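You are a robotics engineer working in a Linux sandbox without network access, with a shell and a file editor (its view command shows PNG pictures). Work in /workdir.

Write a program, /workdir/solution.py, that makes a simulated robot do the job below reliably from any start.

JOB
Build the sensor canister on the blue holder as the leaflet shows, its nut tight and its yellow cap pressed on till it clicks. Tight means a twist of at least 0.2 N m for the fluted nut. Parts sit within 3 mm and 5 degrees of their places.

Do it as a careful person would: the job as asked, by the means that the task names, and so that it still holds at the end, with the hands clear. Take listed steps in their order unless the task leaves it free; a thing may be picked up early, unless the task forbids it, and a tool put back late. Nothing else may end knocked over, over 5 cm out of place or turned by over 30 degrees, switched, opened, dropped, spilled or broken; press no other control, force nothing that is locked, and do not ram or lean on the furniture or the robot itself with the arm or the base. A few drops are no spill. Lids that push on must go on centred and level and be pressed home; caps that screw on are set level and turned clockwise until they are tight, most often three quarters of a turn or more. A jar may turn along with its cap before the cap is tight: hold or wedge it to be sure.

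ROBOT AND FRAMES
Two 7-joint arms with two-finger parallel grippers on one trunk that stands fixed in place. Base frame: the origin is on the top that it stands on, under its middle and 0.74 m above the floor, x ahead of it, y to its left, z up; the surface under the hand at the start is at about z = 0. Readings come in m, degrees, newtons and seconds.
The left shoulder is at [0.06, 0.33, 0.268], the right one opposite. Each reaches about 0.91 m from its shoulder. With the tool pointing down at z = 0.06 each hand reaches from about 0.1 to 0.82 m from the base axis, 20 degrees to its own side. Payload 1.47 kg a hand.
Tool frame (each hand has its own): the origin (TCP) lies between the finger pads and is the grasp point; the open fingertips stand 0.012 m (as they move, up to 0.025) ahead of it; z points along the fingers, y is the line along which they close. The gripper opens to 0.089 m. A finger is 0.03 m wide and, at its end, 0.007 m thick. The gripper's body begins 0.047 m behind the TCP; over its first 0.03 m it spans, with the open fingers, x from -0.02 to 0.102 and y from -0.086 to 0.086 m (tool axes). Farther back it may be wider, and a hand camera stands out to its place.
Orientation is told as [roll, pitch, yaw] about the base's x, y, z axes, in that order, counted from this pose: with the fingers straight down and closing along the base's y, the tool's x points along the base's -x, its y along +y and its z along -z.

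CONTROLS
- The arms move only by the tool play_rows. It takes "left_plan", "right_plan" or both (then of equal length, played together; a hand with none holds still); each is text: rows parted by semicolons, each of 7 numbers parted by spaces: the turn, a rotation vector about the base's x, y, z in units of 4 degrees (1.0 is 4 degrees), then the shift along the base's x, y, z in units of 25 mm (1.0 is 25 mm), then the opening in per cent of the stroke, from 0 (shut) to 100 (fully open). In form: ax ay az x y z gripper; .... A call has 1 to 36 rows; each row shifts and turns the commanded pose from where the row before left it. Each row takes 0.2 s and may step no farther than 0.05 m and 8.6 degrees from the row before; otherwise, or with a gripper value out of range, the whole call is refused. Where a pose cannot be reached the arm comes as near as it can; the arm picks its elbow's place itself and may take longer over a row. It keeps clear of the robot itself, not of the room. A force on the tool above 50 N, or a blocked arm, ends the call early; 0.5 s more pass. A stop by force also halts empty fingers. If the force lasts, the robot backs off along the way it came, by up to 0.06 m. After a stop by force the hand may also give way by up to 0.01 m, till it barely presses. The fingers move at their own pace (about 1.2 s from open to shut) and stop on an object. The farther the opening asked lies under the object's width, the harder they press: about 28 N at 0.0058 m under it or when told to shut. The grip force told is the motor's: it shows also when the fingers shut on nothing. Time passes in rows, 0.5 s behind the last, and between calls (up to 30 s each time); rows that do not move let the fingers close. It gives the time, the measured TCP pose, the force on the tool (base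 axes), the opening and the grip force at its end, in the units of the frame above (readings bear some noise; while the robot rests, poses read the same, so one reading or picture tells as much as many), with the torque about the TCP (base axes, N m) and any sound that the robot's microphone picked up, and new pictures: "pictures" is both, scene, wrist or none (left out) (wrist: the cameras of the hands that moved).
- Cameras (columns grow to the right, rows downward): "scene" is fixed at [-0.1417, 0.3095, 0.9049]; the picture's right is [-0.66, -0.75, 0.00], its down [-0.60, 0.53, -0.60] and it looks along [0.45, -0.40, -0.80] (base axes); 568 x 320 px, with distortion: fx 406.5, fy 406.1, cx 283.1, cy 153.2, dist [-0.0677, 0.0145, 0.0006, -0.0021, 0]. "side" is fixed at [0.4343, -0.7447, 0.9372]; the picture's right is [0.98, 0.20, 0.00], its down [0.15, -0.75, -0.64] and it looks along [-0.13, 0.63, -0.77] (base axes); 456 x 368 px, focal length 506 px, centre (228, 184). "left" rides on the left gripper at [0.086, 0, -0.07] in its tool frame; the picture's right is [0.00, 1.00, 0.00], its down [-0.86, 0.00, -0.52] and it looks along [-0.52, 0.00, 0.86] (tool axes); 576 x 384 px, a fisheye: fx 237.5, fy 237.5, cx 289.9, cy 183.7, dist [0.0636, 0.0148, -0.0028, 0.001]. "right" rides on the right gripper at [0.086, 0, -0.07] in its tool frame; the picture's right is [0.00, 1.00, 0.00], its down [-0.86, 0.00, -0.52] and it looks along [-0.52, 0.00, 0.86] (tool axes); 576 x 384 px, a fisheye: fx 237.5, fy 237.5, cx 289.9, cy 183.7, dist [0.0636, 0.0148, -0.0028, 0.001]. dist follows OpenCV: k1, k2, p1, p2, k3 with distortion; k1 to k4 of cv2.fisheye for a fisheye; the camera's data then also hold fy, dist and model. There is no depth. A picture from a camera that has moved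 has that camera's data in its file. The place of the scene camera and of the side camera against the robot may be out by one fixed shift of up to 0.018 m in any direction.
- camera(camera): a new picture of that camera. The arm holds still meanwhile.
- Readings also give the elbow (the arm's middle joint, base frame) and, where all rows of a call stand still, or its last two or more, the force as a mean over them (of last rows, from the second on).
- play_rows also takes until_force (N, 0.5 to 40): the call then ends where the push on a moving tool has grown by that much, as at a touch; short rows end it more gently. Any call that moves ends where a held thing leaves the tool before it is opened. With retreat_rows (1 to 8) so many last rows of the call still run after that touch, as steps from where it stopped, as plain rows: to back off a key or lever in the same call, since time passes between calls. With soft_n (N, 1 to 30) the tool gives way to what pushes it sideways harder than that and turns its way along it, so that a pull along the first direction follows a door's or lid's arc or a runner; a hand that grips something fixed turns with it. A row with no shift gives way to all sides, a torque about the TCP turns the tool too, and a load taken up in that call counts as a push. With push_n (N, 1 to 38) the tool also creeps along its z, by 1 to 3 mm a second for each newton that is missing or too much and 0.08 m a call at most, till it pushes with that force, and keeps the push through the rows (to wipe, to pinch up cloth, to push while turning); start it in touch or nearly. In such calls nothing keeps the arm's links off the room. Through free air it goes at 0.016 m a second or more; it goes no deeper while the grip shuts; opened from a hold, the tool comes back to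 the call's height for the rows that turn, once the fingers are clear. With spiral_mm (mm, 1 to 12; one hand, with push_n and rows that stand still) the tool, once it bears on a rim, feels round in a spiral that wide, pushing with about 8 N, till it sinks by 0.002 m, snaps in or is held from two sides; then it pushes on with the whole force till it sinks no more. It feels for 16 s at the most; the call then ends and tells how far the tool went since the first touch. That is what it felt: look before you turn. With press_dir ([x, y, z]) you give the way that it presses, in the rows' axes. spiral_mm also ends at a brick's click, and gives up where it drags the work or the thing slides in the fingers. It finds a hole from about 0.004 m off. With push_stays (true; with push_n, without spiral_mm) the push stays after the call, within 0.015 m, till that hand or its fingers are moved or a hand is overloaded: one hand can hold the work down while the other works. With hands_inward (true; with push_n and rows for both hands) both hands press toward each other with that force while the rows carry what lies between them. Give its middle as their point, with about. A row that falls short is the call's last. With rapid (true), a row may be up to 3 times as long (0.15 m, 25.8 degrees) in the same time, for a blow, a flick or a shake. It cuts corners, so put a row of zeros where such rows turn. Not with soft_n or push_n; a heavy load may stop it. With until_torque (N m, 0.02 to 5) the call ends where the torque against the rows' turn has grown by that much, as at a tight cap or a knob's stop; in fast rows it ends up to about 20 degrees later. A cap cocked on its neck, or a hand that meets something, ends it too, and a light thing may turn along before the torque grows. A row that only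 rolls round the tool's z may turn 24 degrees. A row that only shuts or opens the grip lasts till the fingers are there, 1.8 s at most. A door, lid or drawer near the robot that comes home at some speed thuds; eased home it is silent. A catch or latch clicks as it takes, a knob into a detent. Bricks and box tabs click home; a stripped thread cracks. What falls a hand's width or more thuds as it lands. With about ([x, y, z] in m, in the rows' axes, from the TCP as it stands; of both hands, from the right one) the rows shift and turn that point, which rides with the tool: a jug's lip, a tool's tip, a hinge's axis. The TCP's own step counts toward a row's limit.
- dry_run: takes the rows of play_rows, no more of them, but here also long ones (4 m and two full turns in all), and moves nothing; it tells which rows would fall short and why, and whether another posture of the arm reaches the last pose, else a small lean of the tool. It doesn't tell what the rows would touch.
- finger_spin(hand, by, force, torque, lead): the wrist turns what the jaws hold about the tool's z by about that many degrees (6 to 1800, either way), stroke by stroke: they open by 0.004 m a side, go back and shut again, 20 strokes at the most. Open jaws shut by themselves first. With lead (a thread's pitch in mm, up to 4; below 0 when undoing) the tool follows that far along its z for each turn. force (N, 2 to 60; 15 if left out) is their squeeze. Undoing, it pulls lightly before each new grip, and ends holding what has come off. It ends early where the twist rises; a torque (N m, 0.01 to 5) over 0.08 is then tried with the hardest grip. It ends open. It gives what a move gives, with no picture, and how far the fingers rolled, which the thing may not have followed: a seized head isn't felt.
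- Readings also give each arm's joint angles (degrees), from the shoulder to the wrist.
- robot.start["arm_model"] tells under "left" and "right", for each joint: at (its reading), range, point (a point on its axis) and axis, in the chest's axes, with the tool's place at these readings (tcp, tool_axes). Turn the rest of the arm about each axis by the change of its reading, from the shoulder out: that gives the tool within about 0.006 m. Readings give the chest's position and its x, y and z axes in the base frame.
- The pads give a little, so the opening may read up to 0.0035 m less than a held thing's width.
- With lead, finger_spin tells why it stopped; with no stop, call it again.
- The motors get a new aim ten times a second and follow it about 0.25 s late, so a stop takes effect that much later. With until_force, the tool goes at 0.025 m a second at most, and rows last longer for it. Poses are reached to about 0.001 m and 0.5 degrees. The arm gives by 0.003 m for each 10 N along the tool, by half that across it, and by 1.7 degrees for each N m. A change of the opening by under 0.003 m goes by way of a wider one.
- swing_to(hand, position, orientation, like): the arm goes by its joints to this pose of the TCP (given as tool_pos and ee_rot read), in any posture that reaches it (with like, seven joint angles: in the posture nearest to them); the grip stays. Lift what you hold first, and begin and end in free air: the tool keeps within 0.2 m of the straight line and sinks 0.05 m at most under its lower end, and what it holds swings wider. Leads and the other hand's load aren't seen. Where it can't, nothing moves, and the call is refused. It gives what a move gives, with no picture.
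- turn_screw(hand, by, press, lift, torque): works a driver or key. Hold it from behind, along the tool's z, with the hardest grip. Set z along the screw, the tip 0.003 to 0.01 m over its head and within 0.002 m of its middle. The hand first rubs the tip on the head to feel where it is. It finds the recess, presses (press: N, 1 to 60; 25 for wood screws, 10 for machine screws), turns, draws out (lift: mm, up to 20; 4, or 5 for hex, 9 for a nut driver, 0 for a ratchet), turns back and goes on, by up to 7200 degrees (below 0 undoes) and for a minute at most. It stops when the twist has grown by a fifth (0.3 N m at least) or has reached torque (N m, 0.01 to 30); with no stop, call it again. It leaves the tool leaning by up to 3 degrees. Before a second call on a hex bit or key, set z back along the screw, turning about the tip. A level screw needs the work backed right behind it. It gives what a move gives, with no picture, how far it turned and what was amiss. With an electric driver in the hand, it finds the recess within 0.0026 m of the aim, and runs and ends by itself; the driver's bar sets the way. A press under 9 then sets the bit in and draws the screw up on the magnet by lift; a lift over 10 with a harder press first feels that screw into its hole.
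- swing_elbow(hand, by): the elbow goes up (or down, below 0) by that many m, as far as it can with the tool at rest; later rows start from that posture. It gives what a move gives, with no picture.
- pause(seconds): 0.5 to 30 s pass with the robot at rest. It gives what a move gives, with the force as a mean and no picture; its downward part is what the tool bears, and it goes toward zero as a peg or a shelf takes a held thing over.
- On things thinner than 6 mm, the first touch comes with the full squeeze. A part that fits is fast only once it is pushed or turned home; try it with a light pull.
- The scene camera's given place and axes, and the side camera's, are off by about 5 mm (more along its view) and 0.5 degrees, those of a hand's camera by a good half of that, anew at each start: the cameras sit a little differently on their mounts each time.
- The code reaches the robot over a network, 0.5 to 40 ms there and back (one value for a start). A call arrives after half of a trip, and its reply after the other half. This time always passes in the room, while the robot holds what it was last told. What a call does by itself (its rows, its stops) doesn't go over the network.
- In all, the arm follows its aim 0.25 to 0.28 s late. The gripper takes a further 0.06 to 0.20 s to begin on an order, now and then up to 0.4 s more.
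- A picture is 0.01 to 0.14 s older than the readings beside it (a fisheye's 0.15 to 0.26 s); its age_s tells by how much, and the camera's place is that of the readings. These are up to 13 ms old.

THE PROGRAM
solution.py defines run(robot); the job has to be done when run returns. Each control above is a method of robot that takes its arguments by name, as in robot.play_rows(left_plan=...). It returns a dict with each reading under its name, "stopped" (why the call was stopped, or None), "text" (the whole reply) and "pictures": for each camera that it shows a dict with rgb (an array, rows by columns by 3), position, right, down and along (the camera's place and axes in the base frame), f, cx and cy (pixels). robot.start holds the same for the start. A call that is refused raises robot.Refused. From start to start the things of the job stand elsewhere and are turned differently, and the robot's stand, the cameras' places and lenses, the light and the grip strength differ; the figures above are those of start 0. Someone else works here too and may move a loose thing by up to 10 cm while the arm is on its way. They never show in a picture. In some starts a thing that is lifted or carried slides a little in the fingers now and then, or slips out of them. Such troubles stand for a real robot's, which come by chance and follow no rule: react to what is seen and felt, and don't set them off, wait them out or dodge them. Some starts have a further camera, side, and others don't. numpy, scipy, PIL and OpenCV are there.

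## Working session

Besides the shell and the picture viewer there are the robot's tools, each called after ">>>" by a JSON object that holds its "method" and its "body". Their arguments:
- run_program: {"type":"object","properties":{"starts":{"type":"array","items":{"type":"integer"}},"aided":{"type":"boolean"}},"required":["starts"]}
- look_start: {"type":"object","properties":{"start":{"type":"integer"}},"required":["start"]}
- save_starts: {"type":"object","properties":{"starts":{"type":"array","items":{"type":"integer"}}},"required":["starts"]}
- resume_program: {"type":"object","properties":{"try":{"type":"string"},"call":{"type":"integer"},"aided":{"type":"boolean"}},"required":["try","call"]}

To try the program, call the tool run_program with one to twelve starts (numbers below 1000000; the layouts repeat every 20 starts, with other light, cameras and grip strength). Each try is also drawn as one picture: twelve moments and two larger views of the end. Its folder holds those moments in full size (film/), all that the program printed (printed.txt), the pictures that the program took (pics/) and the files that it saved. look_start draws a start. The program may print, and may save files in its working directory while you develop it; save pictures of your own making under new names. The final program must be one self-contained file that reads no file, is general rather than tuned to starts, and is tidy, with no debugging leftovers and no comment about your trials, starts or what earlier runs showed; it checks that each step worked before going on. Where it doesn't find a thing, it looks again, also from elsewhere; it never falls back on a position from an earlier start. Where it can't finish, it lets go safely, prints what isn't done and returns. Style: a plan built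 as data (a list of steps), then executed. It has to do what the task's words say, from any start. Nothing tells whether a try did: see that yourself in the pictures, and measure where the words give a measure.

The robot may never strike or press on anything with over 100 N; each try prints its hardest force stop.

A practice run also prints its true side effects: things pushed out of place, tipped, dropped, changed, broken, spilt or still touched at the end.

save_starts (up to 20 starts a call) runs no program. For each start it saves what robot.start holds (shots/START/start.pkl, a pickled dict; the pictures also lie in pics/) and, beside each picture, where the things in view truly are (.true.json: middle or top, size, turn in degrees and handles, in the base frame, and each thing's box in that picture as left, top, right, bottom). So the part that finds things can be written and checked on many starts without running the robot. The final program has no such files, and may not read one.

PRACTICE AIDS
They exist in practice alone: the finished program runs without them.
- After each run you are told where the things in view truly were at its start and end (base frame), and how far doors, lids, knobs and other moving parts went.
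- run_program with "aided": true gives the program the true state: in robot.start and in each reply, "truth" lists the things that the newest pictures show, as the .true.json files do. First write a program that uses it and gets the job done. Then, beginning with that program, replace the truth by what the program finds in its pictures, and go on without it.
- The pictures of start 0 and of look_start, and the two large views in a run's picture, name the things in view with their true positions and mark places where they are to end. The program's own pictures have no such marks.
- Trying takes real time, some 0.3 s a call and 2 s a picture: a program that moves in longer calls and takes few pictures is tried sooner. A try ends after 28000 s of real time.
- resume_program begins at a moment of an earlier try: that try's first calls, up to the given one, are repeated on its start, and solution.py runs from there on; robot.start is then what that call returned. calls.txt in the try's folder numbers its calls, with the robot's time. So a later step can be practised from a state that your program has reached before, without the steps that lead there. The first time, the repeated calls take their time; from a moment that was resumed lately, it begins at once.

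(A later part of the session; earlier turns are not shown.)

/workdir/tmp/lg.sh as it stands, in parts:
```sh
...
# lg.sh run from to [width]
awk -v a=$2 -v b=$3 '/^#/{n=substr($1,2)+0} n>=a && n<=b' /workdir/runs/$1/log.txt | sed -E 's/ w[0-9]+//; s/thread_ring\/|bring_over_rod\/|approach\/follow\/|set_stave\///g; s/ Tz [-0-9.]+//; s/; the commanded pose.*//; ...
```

```bash
cd /workdir; cat src/i_job.py
```

```text
# ---------------------------------------------------------------- the job

SURVEY = [(1, 0.47, -0.46, 20), (1, 0.30, -0.58, 15), (0, 0.33, -0.03, 20), (0, 0.28, 0.18, 10),
          (1, 0.47, -0.22, 25), (1, 0.25, -0.10, 10)]
TABLE = vec(-0.03, -0.75), vec(0.75, 0.5)
FOOT_SEAT, STAVE_SEAT, STAVE_CIRCLE = 0.006, 0.018, 0.0254
SLOT_TOP, STAVE_TOP, ROD_TOP = FOOT_SEAT + FOOT_TOP, STAVE_SEAT + STAVE.height, FOOT_SEAT + ROD_LENGTH
LOWEST_ON_ROD = 0.100
THREAD_START, NUT_SEAT, CAP_SEAT = 0.141, 0.134, 0.155
NUT_TWIST, NUT_PITCH_MM = 0.32, 1.2
FAST, SLOW = 0.005, 0.0012
ATTEMPTS = 8


def camera_over(arm, point, tilt, swivel=0):
    """The tool's pose that puts the camera at the point, on the side of the arm's base unless swivelled."""
    rotation = attitude(bearing(point - arm.chain.shoulder) + 180 + swivel, tilt)
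    return Pose(point - rotation @ CAMERA_MOUNT.p, rotation)


class Job:
    def __init__(self, robot):
        self.robot, self.sounds, self.rounds, readings = robot, [], 0, dict(robot.start)
        self.arms = [Arm(robot, readings, self.sounds, name) for name in ('left', 'right')]
        self.scene = Scene([arm.chain.shoulder for arm in self.arms])
        self.pilot = Pilot(self.arms, self.scene)

    # ------------------------------------------------------------ looking

    def look_round(self):
        """Pictures of the whole table, from other places each time."""
        shift = about_z(100 * self.rounds) @ vec(0.05 * bool(self.rounds), 0, 0)
        self.rounds += 1
        views = []
        for index, x, y, tilt in SURVEY:
            arm = self.arms[index]
            tool = camera_over(arm, vec(x, y, 0.43) + shift, tilt)
            if self.scene.rack:
                with suppress(Trouble):
                    self.pilot.approach(arm, tool, STROKE)
            else:
                arm.swing(tool, arm.chain.solve(tool))
            views.append(arm.look())
        return views

    def looks_at(self, place, azimuths=None, height=0.24):
        """Pictures of a place from several sides, by default from new ones, taken as they are asked for."""
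        self.rounds += 1
        for azimuth in azimuths or vec(60, 180, 300) + 40 * self.rounds:
            arm, tool = self.pilot.viewpoint(place, azimuth, height) or (None, None)
            if arm:
                with suppress(Trouble):
                    self.pilot.reach(arm, tool, STROKE)
                    yield arm.look()

    def inspect(self, part):
        """The part as it shows from close by, if it is indeed there."""
        part.lost_at, axis = part.middle, bearing(part.pose.R[:, 2])
        self.scene.loose.append(part)
        views = list(self.looks_at(part.middle, [axis, axis + 90, axis + 180], max(0.135, 1.5 * part.kind.height)))
        self.scene.loose.remove(part)
        return next(iter(self.scene.strays(views, part.kind, *square(part.middle, 0.015 + part.kind.height / 2))), None)

    def search(self, kind):
        """Looks for a part about the place where it was lost, or else all over the table."""
        lost = next((part for part in self.scene.loose if part.kind is kind), None)
        if lost:
            views, region = list(self.looks_at(lost.lost_at)), square(lost.lost_at, 0.28)
            self.scene.loose.remove(lost)
        else:
            views, region = self.look_round(), TABLE
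        for stray in self.scene.strays(views, kind, *region)[:2]:
            part = self.inspect(stray)
            if part:
                part.tried = lost.tried if lost else []
                return self.scene.loose.append(part)

    def loose_parts(self, kind):
        """The loose parts of this kind whose poses are known, after a search if there are none."""
        for searches in range(4):
            known = [part for part in self.scene.loose if part.kind is kind and part.lost_at is None]
            if known:
                return known
            if searches < 3:
                self.search(kind)
        raise Trouble(f'the {kind.name} is not to be found')

    def sight(self, part, view, reach):
        """Corrects a loose part's pose from the view, unless the part is hidden there."""
        kind, view = part.kind, self.scene.screened(view, part)
        if part.racked or view.shows(part.pose.world(kind.face())).mean() < 0.6:
            return
        has_yaw = kind in (FOOT, STAVE) or part.pose.lean > 50
        pose = best_pose([view], kind.edges, part.pose, range(-25, 26, 5) if has_yaw else [0], reach, 0.001)
        if presence(view, kind, pose) < 0.45:
            part.lost_at = part.middle
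            raise Trouble(f'the {kind.name} is no longer where it was')
        part.pose = pose

    def confirm(self, arm, part):
        """Draws the hand up and looks whether the part is at its pose, if need be from other sides too."""
        def seen_in(view):
            pose = best_pose([view], part.kind.edges, part.pose, [0], 0.001, 0.0005)
            return pose if presence(view, part.kind, pose) > 0.45 else None

        arm.move(raised(arm.aim, TRAVEL_HEIGHTS[0]))
        pose = seen_in(arm.look()) or next(filter(None, map(seen_in, self.looks_at(part.pose.p))), None)
        if not pose:
            raise Trouble(f'the {part.kind.name} is not seen in its place')
        return pose

    # ------------------------------------------------------------ handling

    def take(self, part, grasp):
        """Brings the open hand onto the part, looking at it on the way, and shuts it."""
        arm, part.pose, hand = grasp.arm, grasp.part_pose, grasp.part_pose.inverse() @ grasp.tool
        hover = np.vstack(part.blocks())[:, 2].max() + 0.02 - grasp.tool.world(hand_skin(0, 0.01))[:, 2].min()
        part.tried.append(grasp)
        self.pilot.approach(arm, grasp.tool, grasp.opening)
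        self.sight(part, arm.look(), 0.007)
        arm.move((part.pose @ hand).shifted(UP * hover))
        if part.kind is not FOOT:
            self.sight(part, arm.look(), 0.002)
        tool = part.pose @ hand
        if arm.feel((tool.shifted(UP * (hover - 0.008)), 0.003), (tool.shifted(UP * 0.003), FAST), (tool, SLOW)):
            if arm.tool.p[2] > tool.p[2] + 0.003:
                part.lost_at = None if len(part.tried) % 2 else part.middle
                raise Trouble(f'the fingers met something beside the {part.kind.name}')
            arm.move(arm.aim.shifted(UP * 0.0015))
        if not arm.shut_on(part):
            part.lost_at = part.middle
            raise Trouble(f'the fingers missed the {part.kind.name}')
        arm.hold(part, part.pose)
        return arm

    def hand_over(self, giver, hands):
        """Passes the held part to the other arm, whose tool takes it at one of these poses. Returns that arm."""
        part, taker = giver.load, self.pilot.other(giver)
        pose, hand = self.pilot.meeting(giver, hands)
        self.pilot.reach(giver, giver.placing(pose).backed(STAND_OFF))
        self.pilot.reach(taker, (pose @ hand).backed(STAND_OFF), max(part.kind.width + 0.012, 0.03))
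        giver.move(giver.placing(pose))
        pose = giver.load_pose
        taker.move((pose @ hand).backed(0.03))
        passed = not taker.feel((pose @ hand, 0.002)) and taker.shut_on(part)
        if passed:
            giver.release()
            taker.hold(part, pose)
        for arm in (giver, taker):
            arm.move(arm.aim.backed(STAND_OFF))
        if not passed:
            raise Trouble(f'the {taker.name} hand cannot take over the {part.kind.name}')
        return taker

    def shove_out(self, part):
        """Shoves a part out of a place that is too tight for the fingers."""
        part.lost_at = part.middle
        arm, first, last = self.pilot.shove(part)
        shift = last.p - first.p
        self.pilot.reach(arm, first.shifted(UP * 0.025), 0.0)
        if arm.feel((first.shifted(-UP * 0.002), 0.002), force=4):
            arm.bear_down(arm.way_to(arm.aim.shifted(shift), 0.006))
        else:
            arm.feel((arm.aim.shifted(shift), FAST))
        part.lost_at = part.middle + shift
        arm.move(raised(arm.aim.shifted(-0.004 * unit(shift)), TRAVEL_HEIGHTS[0]))

    def fetch(self, kind):
        """Picks up a part of this kind and turns it over if it stands on its head. Returns the arm that holds it."""
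        part = self.loose_parts(kind)[0]
        grasp = self.pilot.grasp(part)
        if not grasp:
            self.shove_out(part)
            raise Trouble(f'the {kind.name} lay where no hand could pinch it')
        arm = self.take(part, grasp)
        return self.hand_over(arm, crosswise_hands(part)) if part.on_its_head else arm

    def fetch_stave(self, seats):
        """Picks up a stave, a fallen one by way of the other hand. Returns the arm that holds it and a seat for it."""
        staves = self.loose_parts(STAVE)
        if staves[0].pose.lean < 12:
            stave, grasp, seat = self.pilot.grasp_stave(staves, seats)
            return self.take(stave, grasp), seat
        arm = self.fetch(STAVE)
        arm = self.hand_over(arm, self.pilot.hands_for(self.pilot.other(arm), seats))
        return arm, self.pilot.best_seat(arm, seats, self.scene.space(self.scene.built, clutter=False))

    @staticmethod
    def lower(arm, floor, openings=()):
        """Lowers the held part till it touches, slowly at these heights. Returns how far above the floor it ends."""
        legs = []
        start = lowest = (arm.aim @ arm.load.grip).p[2]
        for level in (*openings, floor):
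            for height, step in ((level + 0.005, FAST), (level - 0.003, SLOW)):
                if height < lowest:
                    legs.append((arm.aim.shifted(UP * (height - start)), step))
                    lowest = height
        arm.feel(*legs)
        return arm.load_pose.p[2] - floor

    def insert(self, arm, floor, openings, slack=0.005):
        """Lowers the held part through openings at these heights to the floor, feeling round on their rims."""
        for chances in range(len(openings), -1, -1):
            if self.lower(arm, floor, openings) < slack:
                return
            if chances:
                arm.feel_round()
        raise Trouble(f'the {arm.load.kind.name} does not go into its place')

    def put_down(self, arm):
        """Puts the held part on the bare table."""
        part, spot = arm.load, self.pilot.free_spot(arm)
        self.pilot.reach(arm, arm.placing(spot, 0.015))
        self.lower(arm, spot.p[2])
        arm.release(0.014)
        part.pose, part.racked = spot, False
        arm.move(raised(arm.aim, TRAVEL_HEIGHTS[0]))

    @contextmanager
    def building_in(self, arm, seat, room=0.010):
        """After the enclosed moves, lets the held part go and counts it as built in once it is seen at its seat."""
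        part = arm.load
        try:
            yield
            arm.release(room)
        except Slip:
            if flat_distance(part.lost_at, seat.p) > 0.02:
                raise
        part.pose, part.lost_at = seat, seat.p
        seen_at = self.confirm(arm, part)
        part.pose, part.lost_at = seen_at if part.kind is FOOT else seat, None
        self.scene.loose.remove(part)
        self.scene.built.append(part)

    def on_rod(self, height, yaw=0):
        return Pose.upright(*self.scene.built[0].pose.p[:2], height, yaw)

    def hand_over_rod(self, arm, tip_height, opening, swivel=0):
        """Brings the upright hand a little above the pose with its fingertips at this height. Returns that pose."""
        place = self.on_rod(tip_height + tip_reach(opening)).p
        tool = Pose(place, attitude(bearing(place - arm.chain.shoulder) + 180 + swivel))
        self.pilot.approach(arm, tool, opening)
        arm.move(tool.shifted(UP * 0.025))
        return tool

    # ------------------------------------------------------------ steps

    def survey(self):
        scene = self.scene
        scene.forget()
        views = self.look_round()
        for arm in self.arms:
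            sight_fingers([view for view in views if view.lens is arm.lens])
        holder = find_holder(views)
        rack = holder and find_rack(views, holder)
        if not rack:
            raise Trouble('the holder or the rack is not to be seen')
        scene.set_fixtures(*calibrate(views, [(holder_edges, holder), (rack_edges, rack)]), views)
        open_views = [scene.screened(view) for view in views]
        parts = scene.note_parts([(score, Part(kind, pose)) for kind in ROUND_KINDS
                                  for score, pose in find_standing(open_views, kind, *TABLE)], ROUND_KINDS + [DISC])
        scene.map_clutter(views)
        for arm, swivel in product(self.arms[::-1], (75, -75)):
            with suppress(Trouble):
                self.pilot.approach(arm, camera_over(arm, scene.holder.p + UP * 0.3, 0, swivel))
                views.append(arm.look())
        marks = [part for part in parts if part.kind is not FOOT]
        holder, rack, *poses = calibrate(views, [(holder_edges, scene.holder), (rack_edges, scene.rack)]
                                         + [(part.kind.edges, part.pose) for part in marks])
        scene.set_fixtures(holder, rack, views)
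        for part, pose in zip(marks, poses):
            part.pose = pose

    def set_foot(self):
        foot = self.loose_parts(FOOT)[0]
        if foot.pose.lean > 12:
            self.put_down(self.fetch(FOOT))
            foot.lost_at = foot.middle
        arm, scene = self.fetch(FOOT), self.scene
        seats = [scene.holder @ Pose.upright(0, 0, FOOT_SEAT, yaw) for yaw in range(0, 360, 60)]
        seat = self.pilot.best_seat(arm, seats, scene.space())
        with self.building_in(arm, seat, 0.018):
            self.pilot.reach(arm, arm.placing(seat, 0.026))
            view = arm.look()
            hanging = best_pose([view], FOOT.edges, arm.load_pose, range(-30, 30, 5), 0.005, 0.001)
            arm.load.grip = view.tool.inverse() @ hanging
            arm.move(arm.placing(seat, 0.02))
            self.insert(arm, FOOT_SEAT, [HOLDER_TOP])

    def thread_on(self, kind, height, *further_openings):
        arm, floor = self.fetch(kind), max(height, LOWEST_ON_ROD)
        self.sounds.clear()
        space = self.scene.space(self.scene.built, clutter=False)
        yaw = self.pilot.best_seat(arm, [self.on_rod(floor, yaw) for yaw in YAWS], space).yaw
        with self.building_in(arm, self.on_rod(height, yaw)):
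            self.pilot.reach(arm, arm.placing(self.on_rod(ROD_TOP, yaw), 0.028))
            self.insert(arm, floor, [ROD_TOP, *further_openings])

    def set_stave(self):
        foot = self.scene.built[0].pose
        slots = [foot @ Pose.upright(0, 0, STAVE_SEAT - FOOT_SEAT, yaw) @ Pose.upright(STAVE_CIRCLE, 0)
                 for yaw in range(0, 360, 60)]
        free = [slot for slot in slots if all(flat_distance(slot.p, part.pose.p) > 0.01 for part in self.scene.built)]
        arm, seat = self.fetch_stave(free)
        stave, outside = arm.load, seat @ Pose.upright(0.004, 0)
        with self.building_in(arm, seat, 0.005):
            self.pilot.approach(arm, arm.placing(outside, STAVE.height + 0.01))
            view = arm.look()
            stave.grip = view.tool.inverse() @ fit_held_stave(view, arm.load_pose)
            arm.move(arm.placing(outside, STAVE.height + 0.01))
            arm.feel((arm.placing(outside, 0.04), FAST), (arm.placing(seat, 0.028), 0.003))
            self.insert(arm, STAVE_SEAT, [SLOT_TOP], 0.007)

    def tighten_nut(self):
        arm, nut = self.pilot.active, self.scene.built[-1]
        tool = self.hand_over_rod(arm, NUT_SEAT + 0.0085, NUT.width + 0.008, 160)
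        if arm.feel((tool, FAST)):
            raise Trouble('the fingers met something beside the nut')
        stroke = [tool.turned(-UP * angle, tool.p) for angle in np.linspace(0, 320, 15)]
        for _ in range(8):
            arm.set_fingers(0)
            snug = not arm.play(stroke[1:], until_torque=0.1)
            arm.set_fingers(NUT.width + 0.008)
            if snug:
                break
            arm.play(stroke[-2::-1])
        arm.move(Pose(tool.p, arm.aim.R))
        arm.play(arm.way_to(stroke[7], 0.01))
        twist = arm.spin(NUT_TWIST, NUT_PITCH_MM)
        arm.set_fingers(NUT.width + 0.012)
        if twist < 0.7 * NUT_TWIST:
            raise Trouble('the nut is not tight')
        nut.pose = self.on_rod(NUT_SEAT)
        self.confirm(arm, nut)

    def press_cap(self):
        arm, cap = self.pilot.active, self.scene.built[-1]
        for force in (14, 22, 30):
            if not self.heard_click():
                tool = self.hand_over_rod(arm, CAP_SEAT + CAP.height, 0.0)
                arm.feel((tool.shifted(UP * 0.008), FAST), (tool.shifted(-UP * 0.014), SLOW), force=force)
        if not self.heard_click():
            raise Trouble('the cap has not clicked')
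        self.confirm(arm, cap)

    def heard_click(self):
        return any('snap' in sound or 'click' in sound for sound in self.sounds)

    def free_hands(self, height=TRAVEL_HEIGHTS[0]):
        """Puts down whatever is held and draws both hands up."""
        for arm in self.arms:
            if arm.load:
                self.put_down(arm)
            if arm.aim.p[2] < height - 0.005:
                arm.move(raised(arm.aim, height))

    # ------------------------------------------------------------ running

    def carry_out(self, step):
        """Tries a step, each time with empty hands. Returns whether it worked."""
        for _ in range(ATTEMPTS):
            try:
                self.free_hands()
                step.action(self, *step.arguments)
                return True
            except (Trouble, self.robot.Refused) as trouble:
                print(f'{step.title}: {trouble}')
        return False

    def let_go(self):
        """Frees the hands; what finds no place on the table is lowered till it rests where it is."""
        with suppress(Trouble, self.robot.Refused):
            self.free_hands()
        for arm in self.arms:
            with suppress(Trouble, self.robot.Refused):
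                if arm.load:
                    self.lower(arm, 0)
                    arm.release()
                arm.move(raised(arm.aim, TRAVEL_HEIGHTS[2]))


Step = namedtuple('Step', 'title action arguments', defaults=[()])

PLAN = [
    Step('find the holder, the rack and the parts', Job.survey),
    Step('set the foot into the holder', Job.set_foot),
    Step('thread on the first ballast disc', Job.thread_on, (DISC, 0.034)),
    Step('thread on the second ballast disc', Job.thread_on, (DISC, 0.046)),
    Step('thread on the spacer', Job.thread_on, (SPACER, 0.058)),
    Step('thread on the battery', Job.thread_on, (BATTERY, 0.068)),
    Step('thread on the logger board', Job.thread_on, (BOARD, 0.082)),
    *(Step(f'set stave {number}, pads outward', Job.set_stave) for number in range(1, 7)),
    Step('put the lid on', Job.thread_on, (LID, 0.111, STAVE_TOP)),
    Step('put the nut on', Job.thread_on, (NUT, THREAD_START)),
    Step('tighten the nut', Job.tighten_nut),
    Step('put the cap on', Job.thread_on, (CAP, CAP_SEAT + 0.001)),
    Step('press the cap till it clicks', Job.press_cap),
    Step('stand clear', Job.free_hands, (TRAVEL_HEIGHTS[2],)),
]


def run(robot):
    job = Job(robot)
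    for index, step in enumerate(PLAN):
        if not job.carry_out(step):
            job.let_go()
            print('Not done: ' + '; '.join(rest.title for rest in PLAN[index:]))
            return
    print('The canister is built.')
```

```bash
cd /workdir; cat runs/028_start48/printed.txt | head -30; grep -n '^==' runs/028_start48/log.txt | head -30; ls runs/028_start48 | head -5; cat tmp/hooks.py
```

```text
thread on the spacer: the spacer is not seen in its place
thread on the spacer: the spacer is no longer where it was
thread on the spacer: the spacer is no longer where it was
thread on the spacer: the spacer lay where no hand could pinch it
thread on the spacer: the right arm finds no way
thread on the spacer: the right arm finds no way
thread on the spacer: the right arm finds no way
thread on the spacer: the right arm finds no way
sim 388 spirals []
Not done: thread on the spacer; thread on the battery; thread on the logger board; set stave 1, pads outward; set stave 2, pads outward; set stave 3, pads outward; set stave 4, pads outward; set stave 5, pads outward; set stave 6, pads outward; put the lid on; put the nut on; tighten the nut; put the cap on; press the cap till it clicks; stand clear
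1:== find the holder, the rack and the parts cpu 0
24:== set the foot into the holder cpu 9
44:== thread on the first ballast disc cpu 9
62:== thread on the second ballast disc cpu 10
78:== thread on the spacer cpu 11
106:== thread on the spacer cpu 12
137:== thread on the spacer cpu 19
208:== thread on the spacer cpu 47
233:== thread on the spacer cpu 56
254:== thread on the spacer cpu 66
257:== thread on the spacer cpu 72
260:== thread on the spacer cpu 79
calls.txt
film
film.png
log.txt
maps.npz


# ---- dev hooks
import sys as _sys, pickle as _pk, time as _tm
_LOG = open('log.txt', 'w', buffering=1); _T0 = _tm.time(); _N = [0]; _JOB = []; _STEP = ['']
def _log(*a): print(*a, file=_LOG)
def _where():
    f = _sys._getframe(2); names = []
    while f and f.f_code.co_name != 'run':
        if f.f_code.co_name not in ('play', 'call', '_look', 'look', '_step', '_w', '_take', '_carry', 'carry_out', '_round', '__exit__', 'building_in', 'follow', 'fetch', 'thread_on', 'set_stave'): names.append(f.f_code.co_name)
        f = f.f_back
    return '/'.join(names[::-1])
def _r(v, k=1000, n=1): return ' '.join('%.*f' % (n, x * k) for x in np.ravel(v))
_call0 = Arm.call
def _call(self, control, goal, **kw):
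    try: return _call0(self, control, goal, **kw)
    except self.robot.Refused as e: _log('REFUSED', _where(), e); raise
    finally:
        R = self.readings; t = self.tool; _N[0] += 1
        extra = [x for x in R['text'].split('\n') if x and not x.startswith(('left_', 'right_', 'chest', 't:', 'left joints', 'right joints', 'truth'))]
        _log(f"#{_N[0]} t{R['t']:.1f} w{_tm.time() - _T0:.0f} {self.name[0]} {_where()} p {_r(t.p)} err {_r(t.p - goal.p)} | {_r(turn_between(goal.R, t.R), 1)} F {_r(self.read('force'), 1)} Tz {self.read('torque')[2]:.2f} gap {self.gap * 1000:.1f} J {_r(self.joints, 1, 0)}", *[x[:260] for x in extra])
Arm.call = _call
_look0 = Arm.look
def _look(self):
    v = _look0(self); R = self.readings; job = _JOB[0]; sc = job.scene
    P = lambda p: p and (p.p, p.R)
    d = dict(rgb=cv2.imencode('.png', R['pictures'][self.name]['rgb'])[1], hand=self.name, tool=P(v.tool), gap=v.gap, error=self.lens.error, truth=R.get('truth'), where=_where(), step=_STEP[0],
             lens={k: R['pictures'][self.name][k] for k in ('f', 'fy', 'cx', 'cy', 'dist')}, load=self.load and (self.load.kind.name, P(self.load.grip)),
             holder=P(sc.holder), rack=P(sc.rack), leaflet=P(sc.leaflet), loose=[(p.kind.name, P(p.pose)) for p in sc.loose], built=[(p.kind.name, P(p.pose)) for p in sc.built], lost=[p.lost_at for p in sc.loose], held=[p.grip is not None for p in sc.loose])
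    _pk.dump(d, open('v%03d.pkl' % _N[0], 'wb'))
    if self.load and R.get('truth'):
        mid = (v.tool @ self.load.grip).world(UP * {'foot': 0.0785, 'stave': 0.05}.get(self.load.kind.name, getattr(self.load.kind, 'height', 0) / 2))
        t = min(R['truth'], key=lambda t: np.linalg.norm(mid - t['centre']))
        _log('   held', t['name'], 'truth-belief (tool axes)', _r((t['centre'] - mid) @ v.tool.R), 'tilt', t.get('tilt'), 'yaw', t.get('yaw'), round((v.tool @ self.load.grip).yaw, 1))
    return v
Arm.look = _look
_init0 = Job.__init__
def _init(self, robot): _init0(self, robot); _JOB.append(self)
Job.__init__ = _init
def _wrap(step):
    def _step(job, *a):
        _STEP[0] = step.title; _log('==', step.title, 'cpu %.0f' % _tm.process_time())
        try: return step.action(job, *a)
        except BaseException as e: _log('!!', repr(e)); raise
        finally:
            if step.action is Job.survey:
                sc = job.scene; np.savez_compressed('maps.npz', clutter=sc.clutter, fixtures=sc.fixtures)
                _log('   mounts', *[_r(a.lens.error, 1, 2) + ' |' for a in job.arms], 'holder', sc.holder and (_r(sc.holder.p), round(sc.holder.yaw, 2)), [(p.kind.name, _r(p.pose.p[:2])) for p in sc.loose])
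    return step._replace(action=_step)
PLAN[:] = [_wrap(s) for s in PLAN]
def _trace(name):
    f = globals()[name]
    def _w(*a, **k):
        r = f(*a, **k)
        if True: _log('   ', name, _where(), np.round(r, 2) if not isinstance(r, Pose) else (_r(r.p), round(r.yaw, 1)))
        return r
    globals()[name] = _w
for _n in ('presence',): _trace(_n)
_strays0 = Scene.strays
def _strays(self, views, kind, low, high):
    t0 = _tm.process_time(); out = _strays0(self, views, kind, low, high); T = _JOB[0].arms[0].readings.get('truth') or []
    _log('   STRAYS', kind.name, 'reach %.0f' % (500 * (high - low).max()), 'cpu %.0f' % (_tm.process_time() - t0), len(out))
    for p in out[:2]:
        c = p.pose.world(UP * kind.height / 2); V = [self.screened(v) for v in best_views(views, c, 4)]
        _log('   FOUND', kind.name, 'racked' * p.racked, 's %.2f' % likeness(V, kind, p.pose), _r(c), 'lean %.1f' % p.pose.lean, 'x', _r(p.pose.R[:, 0], 1, 2), 'z', _r(p.pose.R[:, 2], 1, 2), T and [(t['name'], _r(t['centre'] - c), t['tilt'], t['yaw']) for t in [min(T, key=lambda t: np.linalg.norm(c - t['centre']))]])
    return out
Scene.strays = _strays
_take0 = Job.take
def _take(self, part, grasp):
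    _log('   GRASP', part.kind.name, grasp.arm.name, 'tilt %.0f' % np.degrees(np.arcsin(grasp.tool.R[2, 0])), 'open %.0f' % (grasp.opening * 1000), 'at', _r(part.middle), 'lean %.0f' % part.pose.lean)
    return _take0(self, part, grasp)
Job.take = _take
_fhs0 = fit_held_stave
def fit_held_stave(view, pose):
    out = _fhs0(view, pose); _log('   stave fit', _r(pose.local(out.p), n=2)); return out
_carry0 = Job.carry_out
def _carry(self, step):
    ok = _carry0(self, step)
    if not ok or step is PLAN[-1]: print('sim %.0f' % self.arms[0].readings['t'], 'spirals', _N[1:])
    return ok
Job.carry_out = _carry
_round0 = Arm.feel_round
def _round(self): _N.append(self.load.kind.name[-4:]); _round0(self)
Arm.feel_round = _round
```

```bash
cd /workdir; cat src/e_arm.py; cat src/g_scene.py
```

```text
# ---------------------------------------------------------------- the arms

STROKE = 0.089
MAX_ROWS = 36


class Slip(Trouble):
    """A part has left the fingers."""


class Chain:
    """An arm's kinematics."""

    LINK_RADII = vec(0.075, 0.075, 0.075, 0.07, 0.055, 0.045, 0.075)

    def __init__(self, model, chest):
        self.at, self.limits = np.array(model['at']), np.array(model['range'])
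        self.points, self.axes = chest.world(model['point']), unit(np.array(model['axis'])) @ chest.R.T
        self.tool = chest @ Pose(vec(*model['tcp']), Rotation.from_matrix(np.transpose(model['tool_axes'])).as_matrix())
        self.shoulder = self.points[0]

    def forward(self, joints):
        """The tool's pose, a point on each joint's axis, and those axes."""
        frame, points, axes = Pose.upright(0, 0), [], []
        for point, axis, angle in zip(self.points, self.axes, joints - self.at):
            points.append(frame.world(point))
            axes.append(frame.R @ axis)
            rotation = turn(axis * angle)
            frame = frame @ Pose(point - rotation @ point, rotation)
        return frame @ self.tool, np.array(points), np.array(axes)

    def solve(self, pose, near=None):
        """Joint angles for the pose, or None: near the given ones, else well inside their range with the elbow up."""
        upright = vec(bearing(pose.p - self.shoulder) * self.axes[0, 2], 0, 0, 110, 0, 70, 0)
        joints, free = np.array(upright if near is None else near), [0, 1, 3, 4, 5, 6]
        for _ in range(40):
            tool, points, axes = self.forward(joints)
            miss = np.r_[pose.p - tool.p, 0.3 * np.radians(turn_between(tool.R, pose.R))]
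            if np.linalg.norm(miss) < 1e-4:
                if near is not None:
                    return joints
                joints[6] = wrap(joints[6])
                inside = (joints > self.limits[:, 0] + 6) & (joints < self.limits[:, 1] - 6)
                return joints if inside.all() and joints[3] > 25 and abs(joints[4]) < 110 else None
            jacobian = np.vstack([np.cross(axes, tool.p - points).T, 0.3 * axes.T])[:, free]
            step = np.degrees(jacobian.T @ np.linalg.solve(jacobian @ jacobian.T + 1e-4 * np.eye(6), miss))
            joints[free] += step * min(1, 25 / (np.abs(step[:5]).max() + 1e-9))
        return None

    def links(self, joints):
        """The tool's pose, and balls (x, y, z, radius) that cover the arm from its shoulder to its palm."""
        tool, points, _ = self.forward(joints)
        hand = tool.world([[0, 0, -0.22], [0, 0, -0.15], [0.02, 0, -0.08]])
        knots = np.c_[np.vstack([points[[0, 2, 3, 4]], hand]), self.LINK_RADII]
        return tool, np.vstack([np.linspace(a, b, n, endpoint=False)
                                for a, b, n in zip(knots, knots[1:], (5, 1, 8, 2, 2, 1))] + [knots[-1]])


class Arm:
    """One arm with its gripper and camera; the readings and the sounds heard are shared by both arms."""

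    def __init__(self, robot, readings, sounds, name):
        self.robot, self.readings, self.sounds, self.name = robot, readings, sounds, name
        chest = Pose(vec(*readings['chest position']), np.transpose(readings['chest axes']))
        self.chain = Chain(readings['arm_model'][name], chest)
        self.lens = Lens(readings['pictures'][name])
        self.aim, self.opening, self.load, self.load_width = self.tool, STROKE, None, 0.0

    def read(self, name):
        return np.array(self.readings[f'{self.name}_{name}'])

    @property
    def tool(self):
        rotation = Rotation.from_euler('xyz', self.read('ee_rot'), degrees=True).as_matrix()
        return Pose(self.read('tool_pos'), rotation @ FINGERS_DOWN)

    @property
    def gap(self):
        return float(self.read('finger_gap'))

    @property
    def joints(self):
        return self.read('joint angles')

    @property
    def load_pose(self):
        return self.tool @ self.load.grip

    def placing(self, pose, lift=0.0):
        """The tool's pose that puts the held part at this pose, lifted by so much."""
        return pose.shifted(UP * lift) @ self.load.grip.inverse()

    def call(self, control, goal, **arguments):
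        """Runs a control that is to end at goal. Returns whether the hand got there."""
        reply = control(**arguments)
        self.readings.update(reply)
        self.sounds += re.findall('heard: (.*)', reply['text'])
        tool = self.tool
        arrived = (not reply['stopped'] and np.linalg.norm(tool.p - goal.p) < 0.006
                   and np.linalg.norm(turn_between(tool.R, goal.R)) < 3)
        self.aim = goal if arrived else tool
        if self.load and (self.gap < self.load_width - 0.003 or 'left the tool' in (reply['stopped'] or '')):
            part = self.load
            part.lost_at = self.load_pose.world(part.kind.middle)
            self.release()
            raise Slip(f'the {part.kind.name} slipped out of the fingers')
        return arrived

    def play(self, poses, **options):
        """Plays one row to each pose. Returns whether the hand got to the last."""
        for first in range(0, len(poses), MAX_ROWS):
            batch = poses[first:first + MAX_ROWS]
            rows = [[*turn_between(a.R, b.R) / 4, *(b.p - a.p) / 0.025, 100 * min(self.opening / STROKE, 1)]
                    for a, b in zip([self.aim] + batch, batch)]
            plan = ';'.join(' '.join(f'{value:.5f}' for value in row) for row in rows)
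            if not self.call(self.robot.play_rows, batch[-1], **{f'{self.name}_plan': plan}, **options):
                return False
        return True

    def way_to(self, goal, step, start=None, eased=False):
        """Poses along the straight way to goal, at most step and 8 degrees apart."""
        start = start or self.aim
        shift, rotation = goal.p - start.p, turn_between(start.R, goal.R)
        count = max(np.linalg.norm(shift) / step, np.linalg.norm(rotation) / 8) * (1.6 if eased else 1)
        shares = np.linspace(0, 1, int(count) + 2)[1:]
        return [Pose(start.p + s * shift, turn(s * rotation) @ start.R)
                for s in ((1 - np.cos(np.pi * shares)) / 2 if eased else shares)]

    def move(self, goal, step=0.04):
        """Moves straight through free air."""
        if not self.play(self.way_to(goal, step, eased=True)):
            raise Trouble(f'the {self.name} arm was stopped on its way')

    def feel(self, *legs, force=5.5):
        """Moves along legs (pose, step per row) until a touch. Returns whether there was one."""
        poses = []
        for goal, step in legs:
            poses += self.way_to(goal, step, poses[-1] if poses else None)
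        return not self.play(poses, until_force=force)

    def bear_down(self, poses, **options):
        """Plays rows while pressing down lightly."""
        self.play(poses, push_n=3, press_dir=[0, 0, -1], **options)
        self.aim = Pose(self.tool.p, self.aim.R)

    def feel_round(self):
        """Feels round in a spiral till the held part sinks into an opening."""
        self.bear_down([self.aim] * 2, spiral_mm=6)

    def swing(self, goal, joints):
        """Goes by the joints to goal; where that is refused, in shorter swings, and at last in rows."""
        try:
            arrived = self.call(self.robot.swing_to, goal, hand=self.name, position=goal.p.tolist(),
                                orientation=roll_pitch_yaw(goal.R @ FINGERS_DOWN), like=joints.tolist())
        except self.robot.Refused:
            if np.abs(joints - self.joints).max() > 45:
                halfway = (self.joints + joints) / 2
                self.swing(self.chain.forward(halfway)[0], halfway)
                return self.swing(goal, joints)
            arrived = self.play(self.way_to(goal, 0.04))
        if not arrived:
            raise Trouble(f'the {self.name} arm was stopped on its way')

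    def spin(self, torque, pitch_mm):
        """Turns what is between the fingers clockwise up to this torque. Returns the twist that it reached."""
        self.call(self.robot.finger_spin, self.aim, hand=self.name, by=360, force=20, torque=torque, lead=pitch_mm)
        self.aim, reason = self.tool, self.readings['stopped'] or ''
        told = re.search(r'about ([\d.]+) N m', reason)
        return torque if 'torque asked for' in reason else float(told[1]) if told else 0.0

    def set_fingers(self, opening):
        self.opening = opening
        self.play([self.aim])

    def shut_on(self, part):
        """Shuts the fingers, and opens them again unless they stop at the part's width. Returns whether they did."""
        opening = self.opening
        self.set_fingers(0)
        if part.kind.width - 0.0035 < self.gap < opening - 0.005:
            return True
        self.set_fingers(opening)
        return False

    def hold(self, part, pose):
        """Notes that the shut fingers hold a part that was at this pose, and have drawn it to their middle."""
        grip = self.tool.inverse() @ pose
        if part.kind is STAVE:
            grip = grip @ Pose.upright(0, 0, 0, wrap(bearing(grip.R[1]) - 90 * (self.gap > 0.014), 180))
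        part.grip = grip.shifted(-grip.world(UP * part.kind.pinch) * (0, 1, 0))
        self.load, self.load_width = part, self.gap

    def release(self, room=0.010):
        self.load.grip = self.load = None
        self.set_fingers(self.load_width + room)

    def look(self):
        """A picture of the hand's camera, taken once the arm has come to rest."""
        self.play([self.aim], pictures='wrist')
        return View(self.lens, self.readings['pictures'][self.name]['rgb'], self.tool, self.gap)


# ---------------------------------------------------------------- what is known of the table

ROUND_KINDS = [FOOT, LID, DISC, BATTERY, BOARD, CAP, SPACER, NUT]
CLUTTER_LEVELS = vec(0.006, 0.012, 0.02, 0.03, 0.045, 0.06, 0.08, 0.1, 0.125, 0.15, 0.2, 0.25)


class Part:
    """A part and its last known pose. While it is held, grip is its pose in the tool's frame;
    once it is not where it should be, lost_at tells where to look for it."""

    def __init__(self, kind, pose, racked=False):
        self.kind, self.pose, self.racked = kind, pose, racked
        self.grip, self.lost_at, self.tried = None, None, []

    @property
    def middle(self):
        return self.pose.world(self.kind.middle)

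    @property
    def on_its_head(self):
        return self.kind is not STAVE and self.pose.lean > 130

    def blocks(self):
        return [] if self.grip else [self.pose.world(points) for points in self.kind.blocks()]


class Scene:
    """The fixtures, the loose parts and the parts built in so far."""

    def __init__(self, shoulders):
        self.shoulders = shoulders
        self.forget()

    def forget(self):
        self.holder = self.rack = self.leaflet = None
        self.loose, self.built = [], []
        self.fixtures = self.clutter = np.zeros(MAP_SHAPE, np.float32)

    def set_fixtures(self, holder, rack, views):
        """Notes the holder, the rack with its staves, and the leaflet that the views show behind them."""
        self.holder, self.rack, self.leaflet = holder, rack, self.leaflet or find_leaflet(views, holder)
        self.loose = [part for part in self.loose if not part.racked]
        self.loose += [Part(STAVE, slot, racked=True) for slot in rack_slots(rack)]
        self.fixtures = height_map(self.fixture_blocks())

    def fixture_blocks(self):
        blocks = [self.holder.world(points) for points in HOLDER_BLOCKS]
        blocks += [self.rack.world(points) for points in RACK_BLOCKS]
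        blocks += [drum(0.065, 0, 0.34) + (*shoulder[:2], 0) for shoulder in self.shoulders]
        blocks += [drum(0.08, 0, 0.06), drum(0.06, 0, 0.13), drum(0.025, 0, 1.0) - (0.015, 0, 0)]
        if self.leaflet:
            half, (depth, _, height) = LEAFLET_WIDTH / 2 + 0.004, LEAFLET_SLOPE
            blocks += [self.leaflet.world(block((s * depth - 0.003, -half, 0), (depth, half, s * height + 0.004)))
                       for s in np.linspace(0, 1, 60)]
            wall = self.holder.local(self.leaflet.p)[0] + depth
            blocks.append(self.holder.world(block((wall, -2, 0), (2, 2, 2))))
        return blocks

    def map_clutter(self, views):
        """Maps whatever else the views show on the table."""
        known = np.maximum(self.fixtures, height_map([b for part in self.loose + self.built for b in part.blocks()]))
        unknown = ndimage.distance_transform_edt(known[::2, ::2] == 0) * 2 * MAP_STEP > 0.02
        cells = np.argwhere(unknown)
        points = np.c_[MAP_LOW + cells * 2 * MAP_STEP, np.zeros(len(cells))]
        watched = sum(view.shows(points).astype(int) for view in views) >= 2
        heights = np.zeros(unknown.shape, np.float32)
        heights[tuple(cells[watched].T)] = clutter_heights(views, points[watched], CLUTTER_LEVELS)
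        self.clutter = cv2.resize(cv2.morphologyEx(heights, cv2.MORPH_OPEN, None), MAP_SHAPE[::-1],
                                  interpolation=cv2.INTER_NEAREST)

    def space(self, without=(), clutter=True):
        parts = height_map([b for part in self.loose + self.built if part not in without for b in part.blocks()])
        return Space(np.maximum(np.maximum(self.fixtures, parts), self.clutter * clutter))

    def screened(self, view, part=None):
        """The view without the tall things that may hide a part on the table."""
        tall = [other for other in self.loose + self.built if other.kind.height > 0.05 and other.lost_at is None]
        blocks = [points for other in tall if other is not part for points in other.blocks()]
        if self.leaflet:
            lower_edge = grid([0.0], np.linspace(-0.5, 0.5, 5) * LEAFLET_WIDTH, [0.0])[0]
            corners = lower_edge + np.outer(np.linspace(0, 1, 4), LEAFLET_SLOPE)
            blocks += [self.leaflet.world(corners[i:i + 2, j:j + 2]) for i in range(4) for j in range(3)]
        return view.without(blocks)

    def supports(self, low, high):
        """A grid of places between two corners, on the table or on top of a fixture."""
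        places = grid(np.arange(low[0], high[0], 0.003), np.arange(low[1], high[1], 0.003), [0.0])[:, :, 0]
        return places + UP * heights_under(self.fixtures, places)[..., None]

    def is_free_for(self, part):
        """Whether the part would be neither inside a fixture nor where another part is."""
        taken = any(flat_distance(part.middle, other.middle) < 0.018 for other in self.loose + self.built
                    if other.lost_at is None and (other.kind is STAVE or part.kind is not STAVE))
        return not taken and part.middle[2] > heights_under(self.fixtures, part.middle) - 0.003

    def note_parts(self, candidates, kinds):
        """Takes the likeliest candidates (likeness, part) for loose parts of these kinds. Returns those parts."""
        wanted, noted = list(kinds), []
        for score, part in sorted(candidates, key=lambda candidate: -candidate[0]):
            if score > 0.3 and part.kind in wanted and self.is_free_for(part):
                wanted.remove(part.kind)
                noted.append(part)
                self.loose.append(part)
        return noted

    def strays(self, views, kind, low, high):
        """Parts of this kind that the views show between two corners and that are not known, likeliest first."""
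        if not views:
            return []
        views = [self.screened(view) for view in views]
        found = find_staves(views, low, high) if kind is STAVE else find_resting(views, kind, self.supports(low, high))
        parts = [Part(kind, pose) for score, pose in sorted(found, key=lambda candidate: -candidate[0]) if score > 0.25]
        return list(filter(self.is_free_for, parts))
```

```bash
cd /workdir; sed -n 44,106p runs/028_start48/log.txt | sed -E 's/ w[0-9]+//; s/ Tz [-0-9.]+//; s/ J [-0-9 ]+//; s/the force on the tool changed by as much as was asked/TOUCH/; s/truth-belief \(tool axes\)/T-B/' | cut -c1-230
```

```text
== thread on the first ballast disc cpu 9
   GRASP ballast disc left tilt 0 open 50 at 431.2 -66.8 6.0 lean 0
#37 t73.3 l take/approach p 356.8 -49.2 220.9 err 0.1 0.7 0.9 | -0.1 0.1 0.1 F -0.2 -0.1 -0.4 gap 50.2
#38 t75.0 l take/approach/swing p 438.0 -65.8 220.2 err 0.0 -0.8 0.2 | -0.2 -0.1 -0.1 F 0.0 0.4 0.9 gap 50.2
#39 t75.7 l take p 437.6 -65.7 220.2 err -0.4 -0.7 0.2 | -0.2 -0.1 -0.0 F 0.2 -0.3 -0.9 gap 50.2
    presence take/sight 1.02
#40 t77.7 l take/move p 437.5 -66.0 56.2 err -0.2 -0.6 -0.5 | 0.0 0.0 -0.2 F 1.0 0.3 -0.1 gap 50.2
#41 t78.4 l take p 437.5 -66.0 56.7 err -0.2 -0.6 -0.0 | -0.1 -0.0 -0.2 F 0.0 0.1 0.5 gap 50.2
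    presence take/sight 1.0
#42 t81.0 l take/feel p 438.7 -65.2 25.9 err 0.2 -0.2 -0.4 | -0.1 -0.0 -0.2 F -0.1 -0.9 0.2 gap 50.2
#43 t82.3 l take/shut_on/set_fingers p 438.7 -65.2 25.9 err 0.2 -0.2 -0.4 | -0.1 -0.0 0.2 F 0.0 -0.9 0.5 gap 36.1
#44 t84.5 l reach/approach/move p 438.6 -64.5 220.2 err 0.1 0.5 0.2 | 0.0 0.0 0.2 F -0.9 -0.2 -1.4 gap 36.1
#45 t85.5 l reach/approach/swing p 363.2 -48.4 220.3 err -0.5 0.0 0.3 | 0.2 0.1 0.1 F -0.9 -0.2 -0.5 gap 36.1
#46 t92.2 l insert/lower/feel p 363.6 -48.0 123.6 err -0.1 0.4 0.7 | 0.2 0.1 0.1 F -0.5 -0.3 -1.2 gap 36.1
#47 t93.3 l release/set_fingers p 363.6 -48.4 123.6 err -0.1 0.0 0.7 | 0.2 0.1 0.1 F -0.1 0.1 -0.5 gap 46.0
#48 t94.7 l confirm/move p 363.8 -48.7 221.2 err 0.1 -0.3 1.2 | 0.1 0.0 0.1 F 0.0 0.0 -0.4 gap 46.0
#49 t95.4 l confirm p 363.9 -48.6 220.7 err 0.2 -0.2 0.7 | 0.2 0.1 0.1 F 0.0 0.4 0.2 gap 46.0
    presence confirm/seen_in 0.71
== thread on the second ballast disc cpu 10
   GRASP ballast disc left tilt 8 open 50 at 177.3 160.2 6.0 lean 0
#50 t98.0 l take/approach/swing p 180.0 159.1 219.8 err -0.3 0.5 -0.2 | -0.3 0.1 -0.1 F -0.4 -0.3 -0.6 gap 46.0
#51 t99.2 l take p 180.1 159.0 219.8 err -0.2 0.4 -0.2 | 0.1 0.0 -0.0 F -0.9 0.5 0.5 gap 49.8
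    presence take/sight 1.03
#52 t101.2 l take/move p 179.5 159.3 59.2 err -0.3 0.4 0.6 | 0.2 0.1 -0.1 F 0.6 -0.2 0.1 gap 49.8
#53 t101.9 l take p 179.5 159.3 59.3 err -0.3 0.4 0.7 | 0.1 0.0 -0.1 F -0.1 -0.1 -0.2 gap 49.8
    presence take/sight 1.01
#54 t104.5 l take/feel p 180.5 158.6 28.1 err 0.1 -0.1 -0.0 | 0.0 0.1 -0.1 F -0.2 -0.2 1.4 gap 49.8
#55 t105.8 l take/shut_on/set_fingers p 180.4 158.8 28.1 err 0.0 0.1 -0.0 | 0.1 0.0 -0.1 F 0.0 0.9 0.5 gap 36.1
#56 t108.0 l reach/approach/move p 180.4 158.3 220.1 err 0.0 -0.4 0.1 | 0.1 0.0 -0.1 F 0.5 0.1 -0.6 gap 36.1
#57 t111.9 l reach/approach/swing/_call/release/set_fingers p 360.0 -52.5 219.7 err -0.1 0.1 -0.1 | 0.0 0.0 0.0 F -0.2 0.3 -0.8 gap 46.4
#58 t111.9 l reach/approach/swing p 360.0 -52.5 219.7 err 0.3 -0.4 -0.3 | 0.2 -0.1 -0.1 F -0.2 0.3 -0.8 gap 46.4
#59 t112.6 l confirm/move p 360.0 -52.5 219.7 err -0.1 0.1 -0.3 | 0.0 0.0 0.0 F 0.9 0.3 -0.4 gap 46.4
#60 t113.3 l confirm p 360.0 -52.5 219.7 err -0.1 0.1 -0.3 | 0.0 0.0 0.0 F -1.3 -0.3 -0.5 gap 46.4
    presence confirm/seen_in 0.7
== thread on the spacer cpu 11
   GRASP spacer left tilt 0 open 38 at 440.8 19.4 5.0 lean 0
#61 t115.5 l take/approach/swing p 440.4 18.3 220.1 err -0.4 -1.1 0.1 | -0.1 0.1 -0.1 F -0.5 -0.1 -0.3 gap 46.4
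#62 t117.1 l take p 440.9 19.4 219.8 err 0.1 -0.0 -0.2 | -0.1 0.1 -0.0 F 0.0 0.3 -0.5 gap 38.6
    presence take/sight 1.03
#63 t119.1 l take/move p 441.8 19.6 54.8 err 0.6 0.1 0.1 | -0.1 0.1 -0.0 F -0.7 -0.2 -1.0 gap 38.6
#64 t119.8 l take p 441.7 19.7 54.7 err 0.5 0.2 -0.0 | -0.1 0.1 -0.1 F 0.1 0.8 -1.2 gap 38.6
    presence take/sight 0.98
#65 t122.4 l take/feel p 441.1 19.5 26.7 err 0.1 0.0 -0.3 | -0.1 0.1 -0.1 F -0.4 -0.2 -0.9 gap 38.6
#66 t123.7 l take/shut_on/set_fingers p 441.2 19.5 26.8 err 0.2 0.0 -0.2 | -0.1 0.1 -0.1 F 0.4 -0.7 0.5 gap 23.8
#67 t125.9 l reach/approach/move p 441.6 19.8 219.9 err 0.6 0.3 -0.1 | -0.1 0.1 -0.1 F -0.2 -0.2 0.0 gap 23.8
#68 t127.0 l reach/approach/swing p 356.7 -50.8 219.7 err -0.3 -0.5 -0.3 | -0.1 0.2 0.1 F -0.5 -1.1 -0.4 gap 23.8
#69 t133.8 l insert/lower/feel p 357.2 -50.2 124.2 err 0.2 0.1 0.4 | -0.1 0.2 0.1 F -0.5 0.6 0.4 gap 23.8
#70 t134.9 l release/set_fingers p 357.2 -50.2 124.2 err 0.2 0.1 0.4 | -0.1 0.2 0.1 F 0.0 -0.8 -0.6 gap 33.4
#71 t136.2 l confirm/move p 357.2 -50.5 220.7 err 0.2 -0.2 0.7 | -0.1 0.2 0.1 F -0.1 -0.4 0.3 gap 33.4
#72 t136.9 l confirm p 357.4 -50.7 220.7 err 0.4 -0.4 0.7 | -0.1 0.2 0.1 F -0.2 0.1 0.3 gap 33.4
    presence confirm/seen_in 0.43
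#73 t138.7 l confirm/looks_at/reach/approach p 357.4 -50.7 220.5 err 0.4 -0.4 0.5 | -0.1 0.2 0.1 F 0.4 -0.5 0.6 gap 89.0
#74 t140.2 l confirm/looks_at/reach/approach/swing p 326.0 -25.0 240.3 err -0.1 -0.4 0.3 | -0.1 0.1 -0.1 F 0.4 0.1 -0.4 gap 89.0
#75 t140.9 l confirm/looks_at p 326.2 -25.0 240.1 err 0.1 -0.4 0.1 | -0.0 0.1 0.1 F 0.2 0.2 -0.1 gap 89.0
    presence confirm/seen_in 0.31
#76 t144.2 l confirm/looks_at/reach/approach/swing p 350.1 -90.0 240.1 err 0.3 -0.3 0.1 | 0.2 -0.0 -0.1 F 0.2 -0.6 -0.1 gap 89.0
#77 t144.9 l confirm/looks_at p 350.0 -89.9 240.3 err 0.2 -0.2 0.3 | 0.1 -0.0 -0.1 F -0.3 0.5 1.0 gap 89.0
    presence confirm/seen_in 0.28
#78 t147.9 l confirm/looks_at/reach/approach/swing p 394.3 -36.8 240.0 err -0.1 -0.1 0.0 | -0.1 0.1 0.1 F -0.4 -0.3 -0.4 gap 89.0
#79 t148.7 l confirm/looks_at p 394.3 -37.0 239.7 err -0.1 -0.3 -0.3 | -0.1 0.1 -0.1 F 0.6 -0.3 0.7 gap 89.0
    presence confirm/seen_in 0.29
!! Trouble('the spacer is not seen in its place')
== thread on the spacer cpu 12
```

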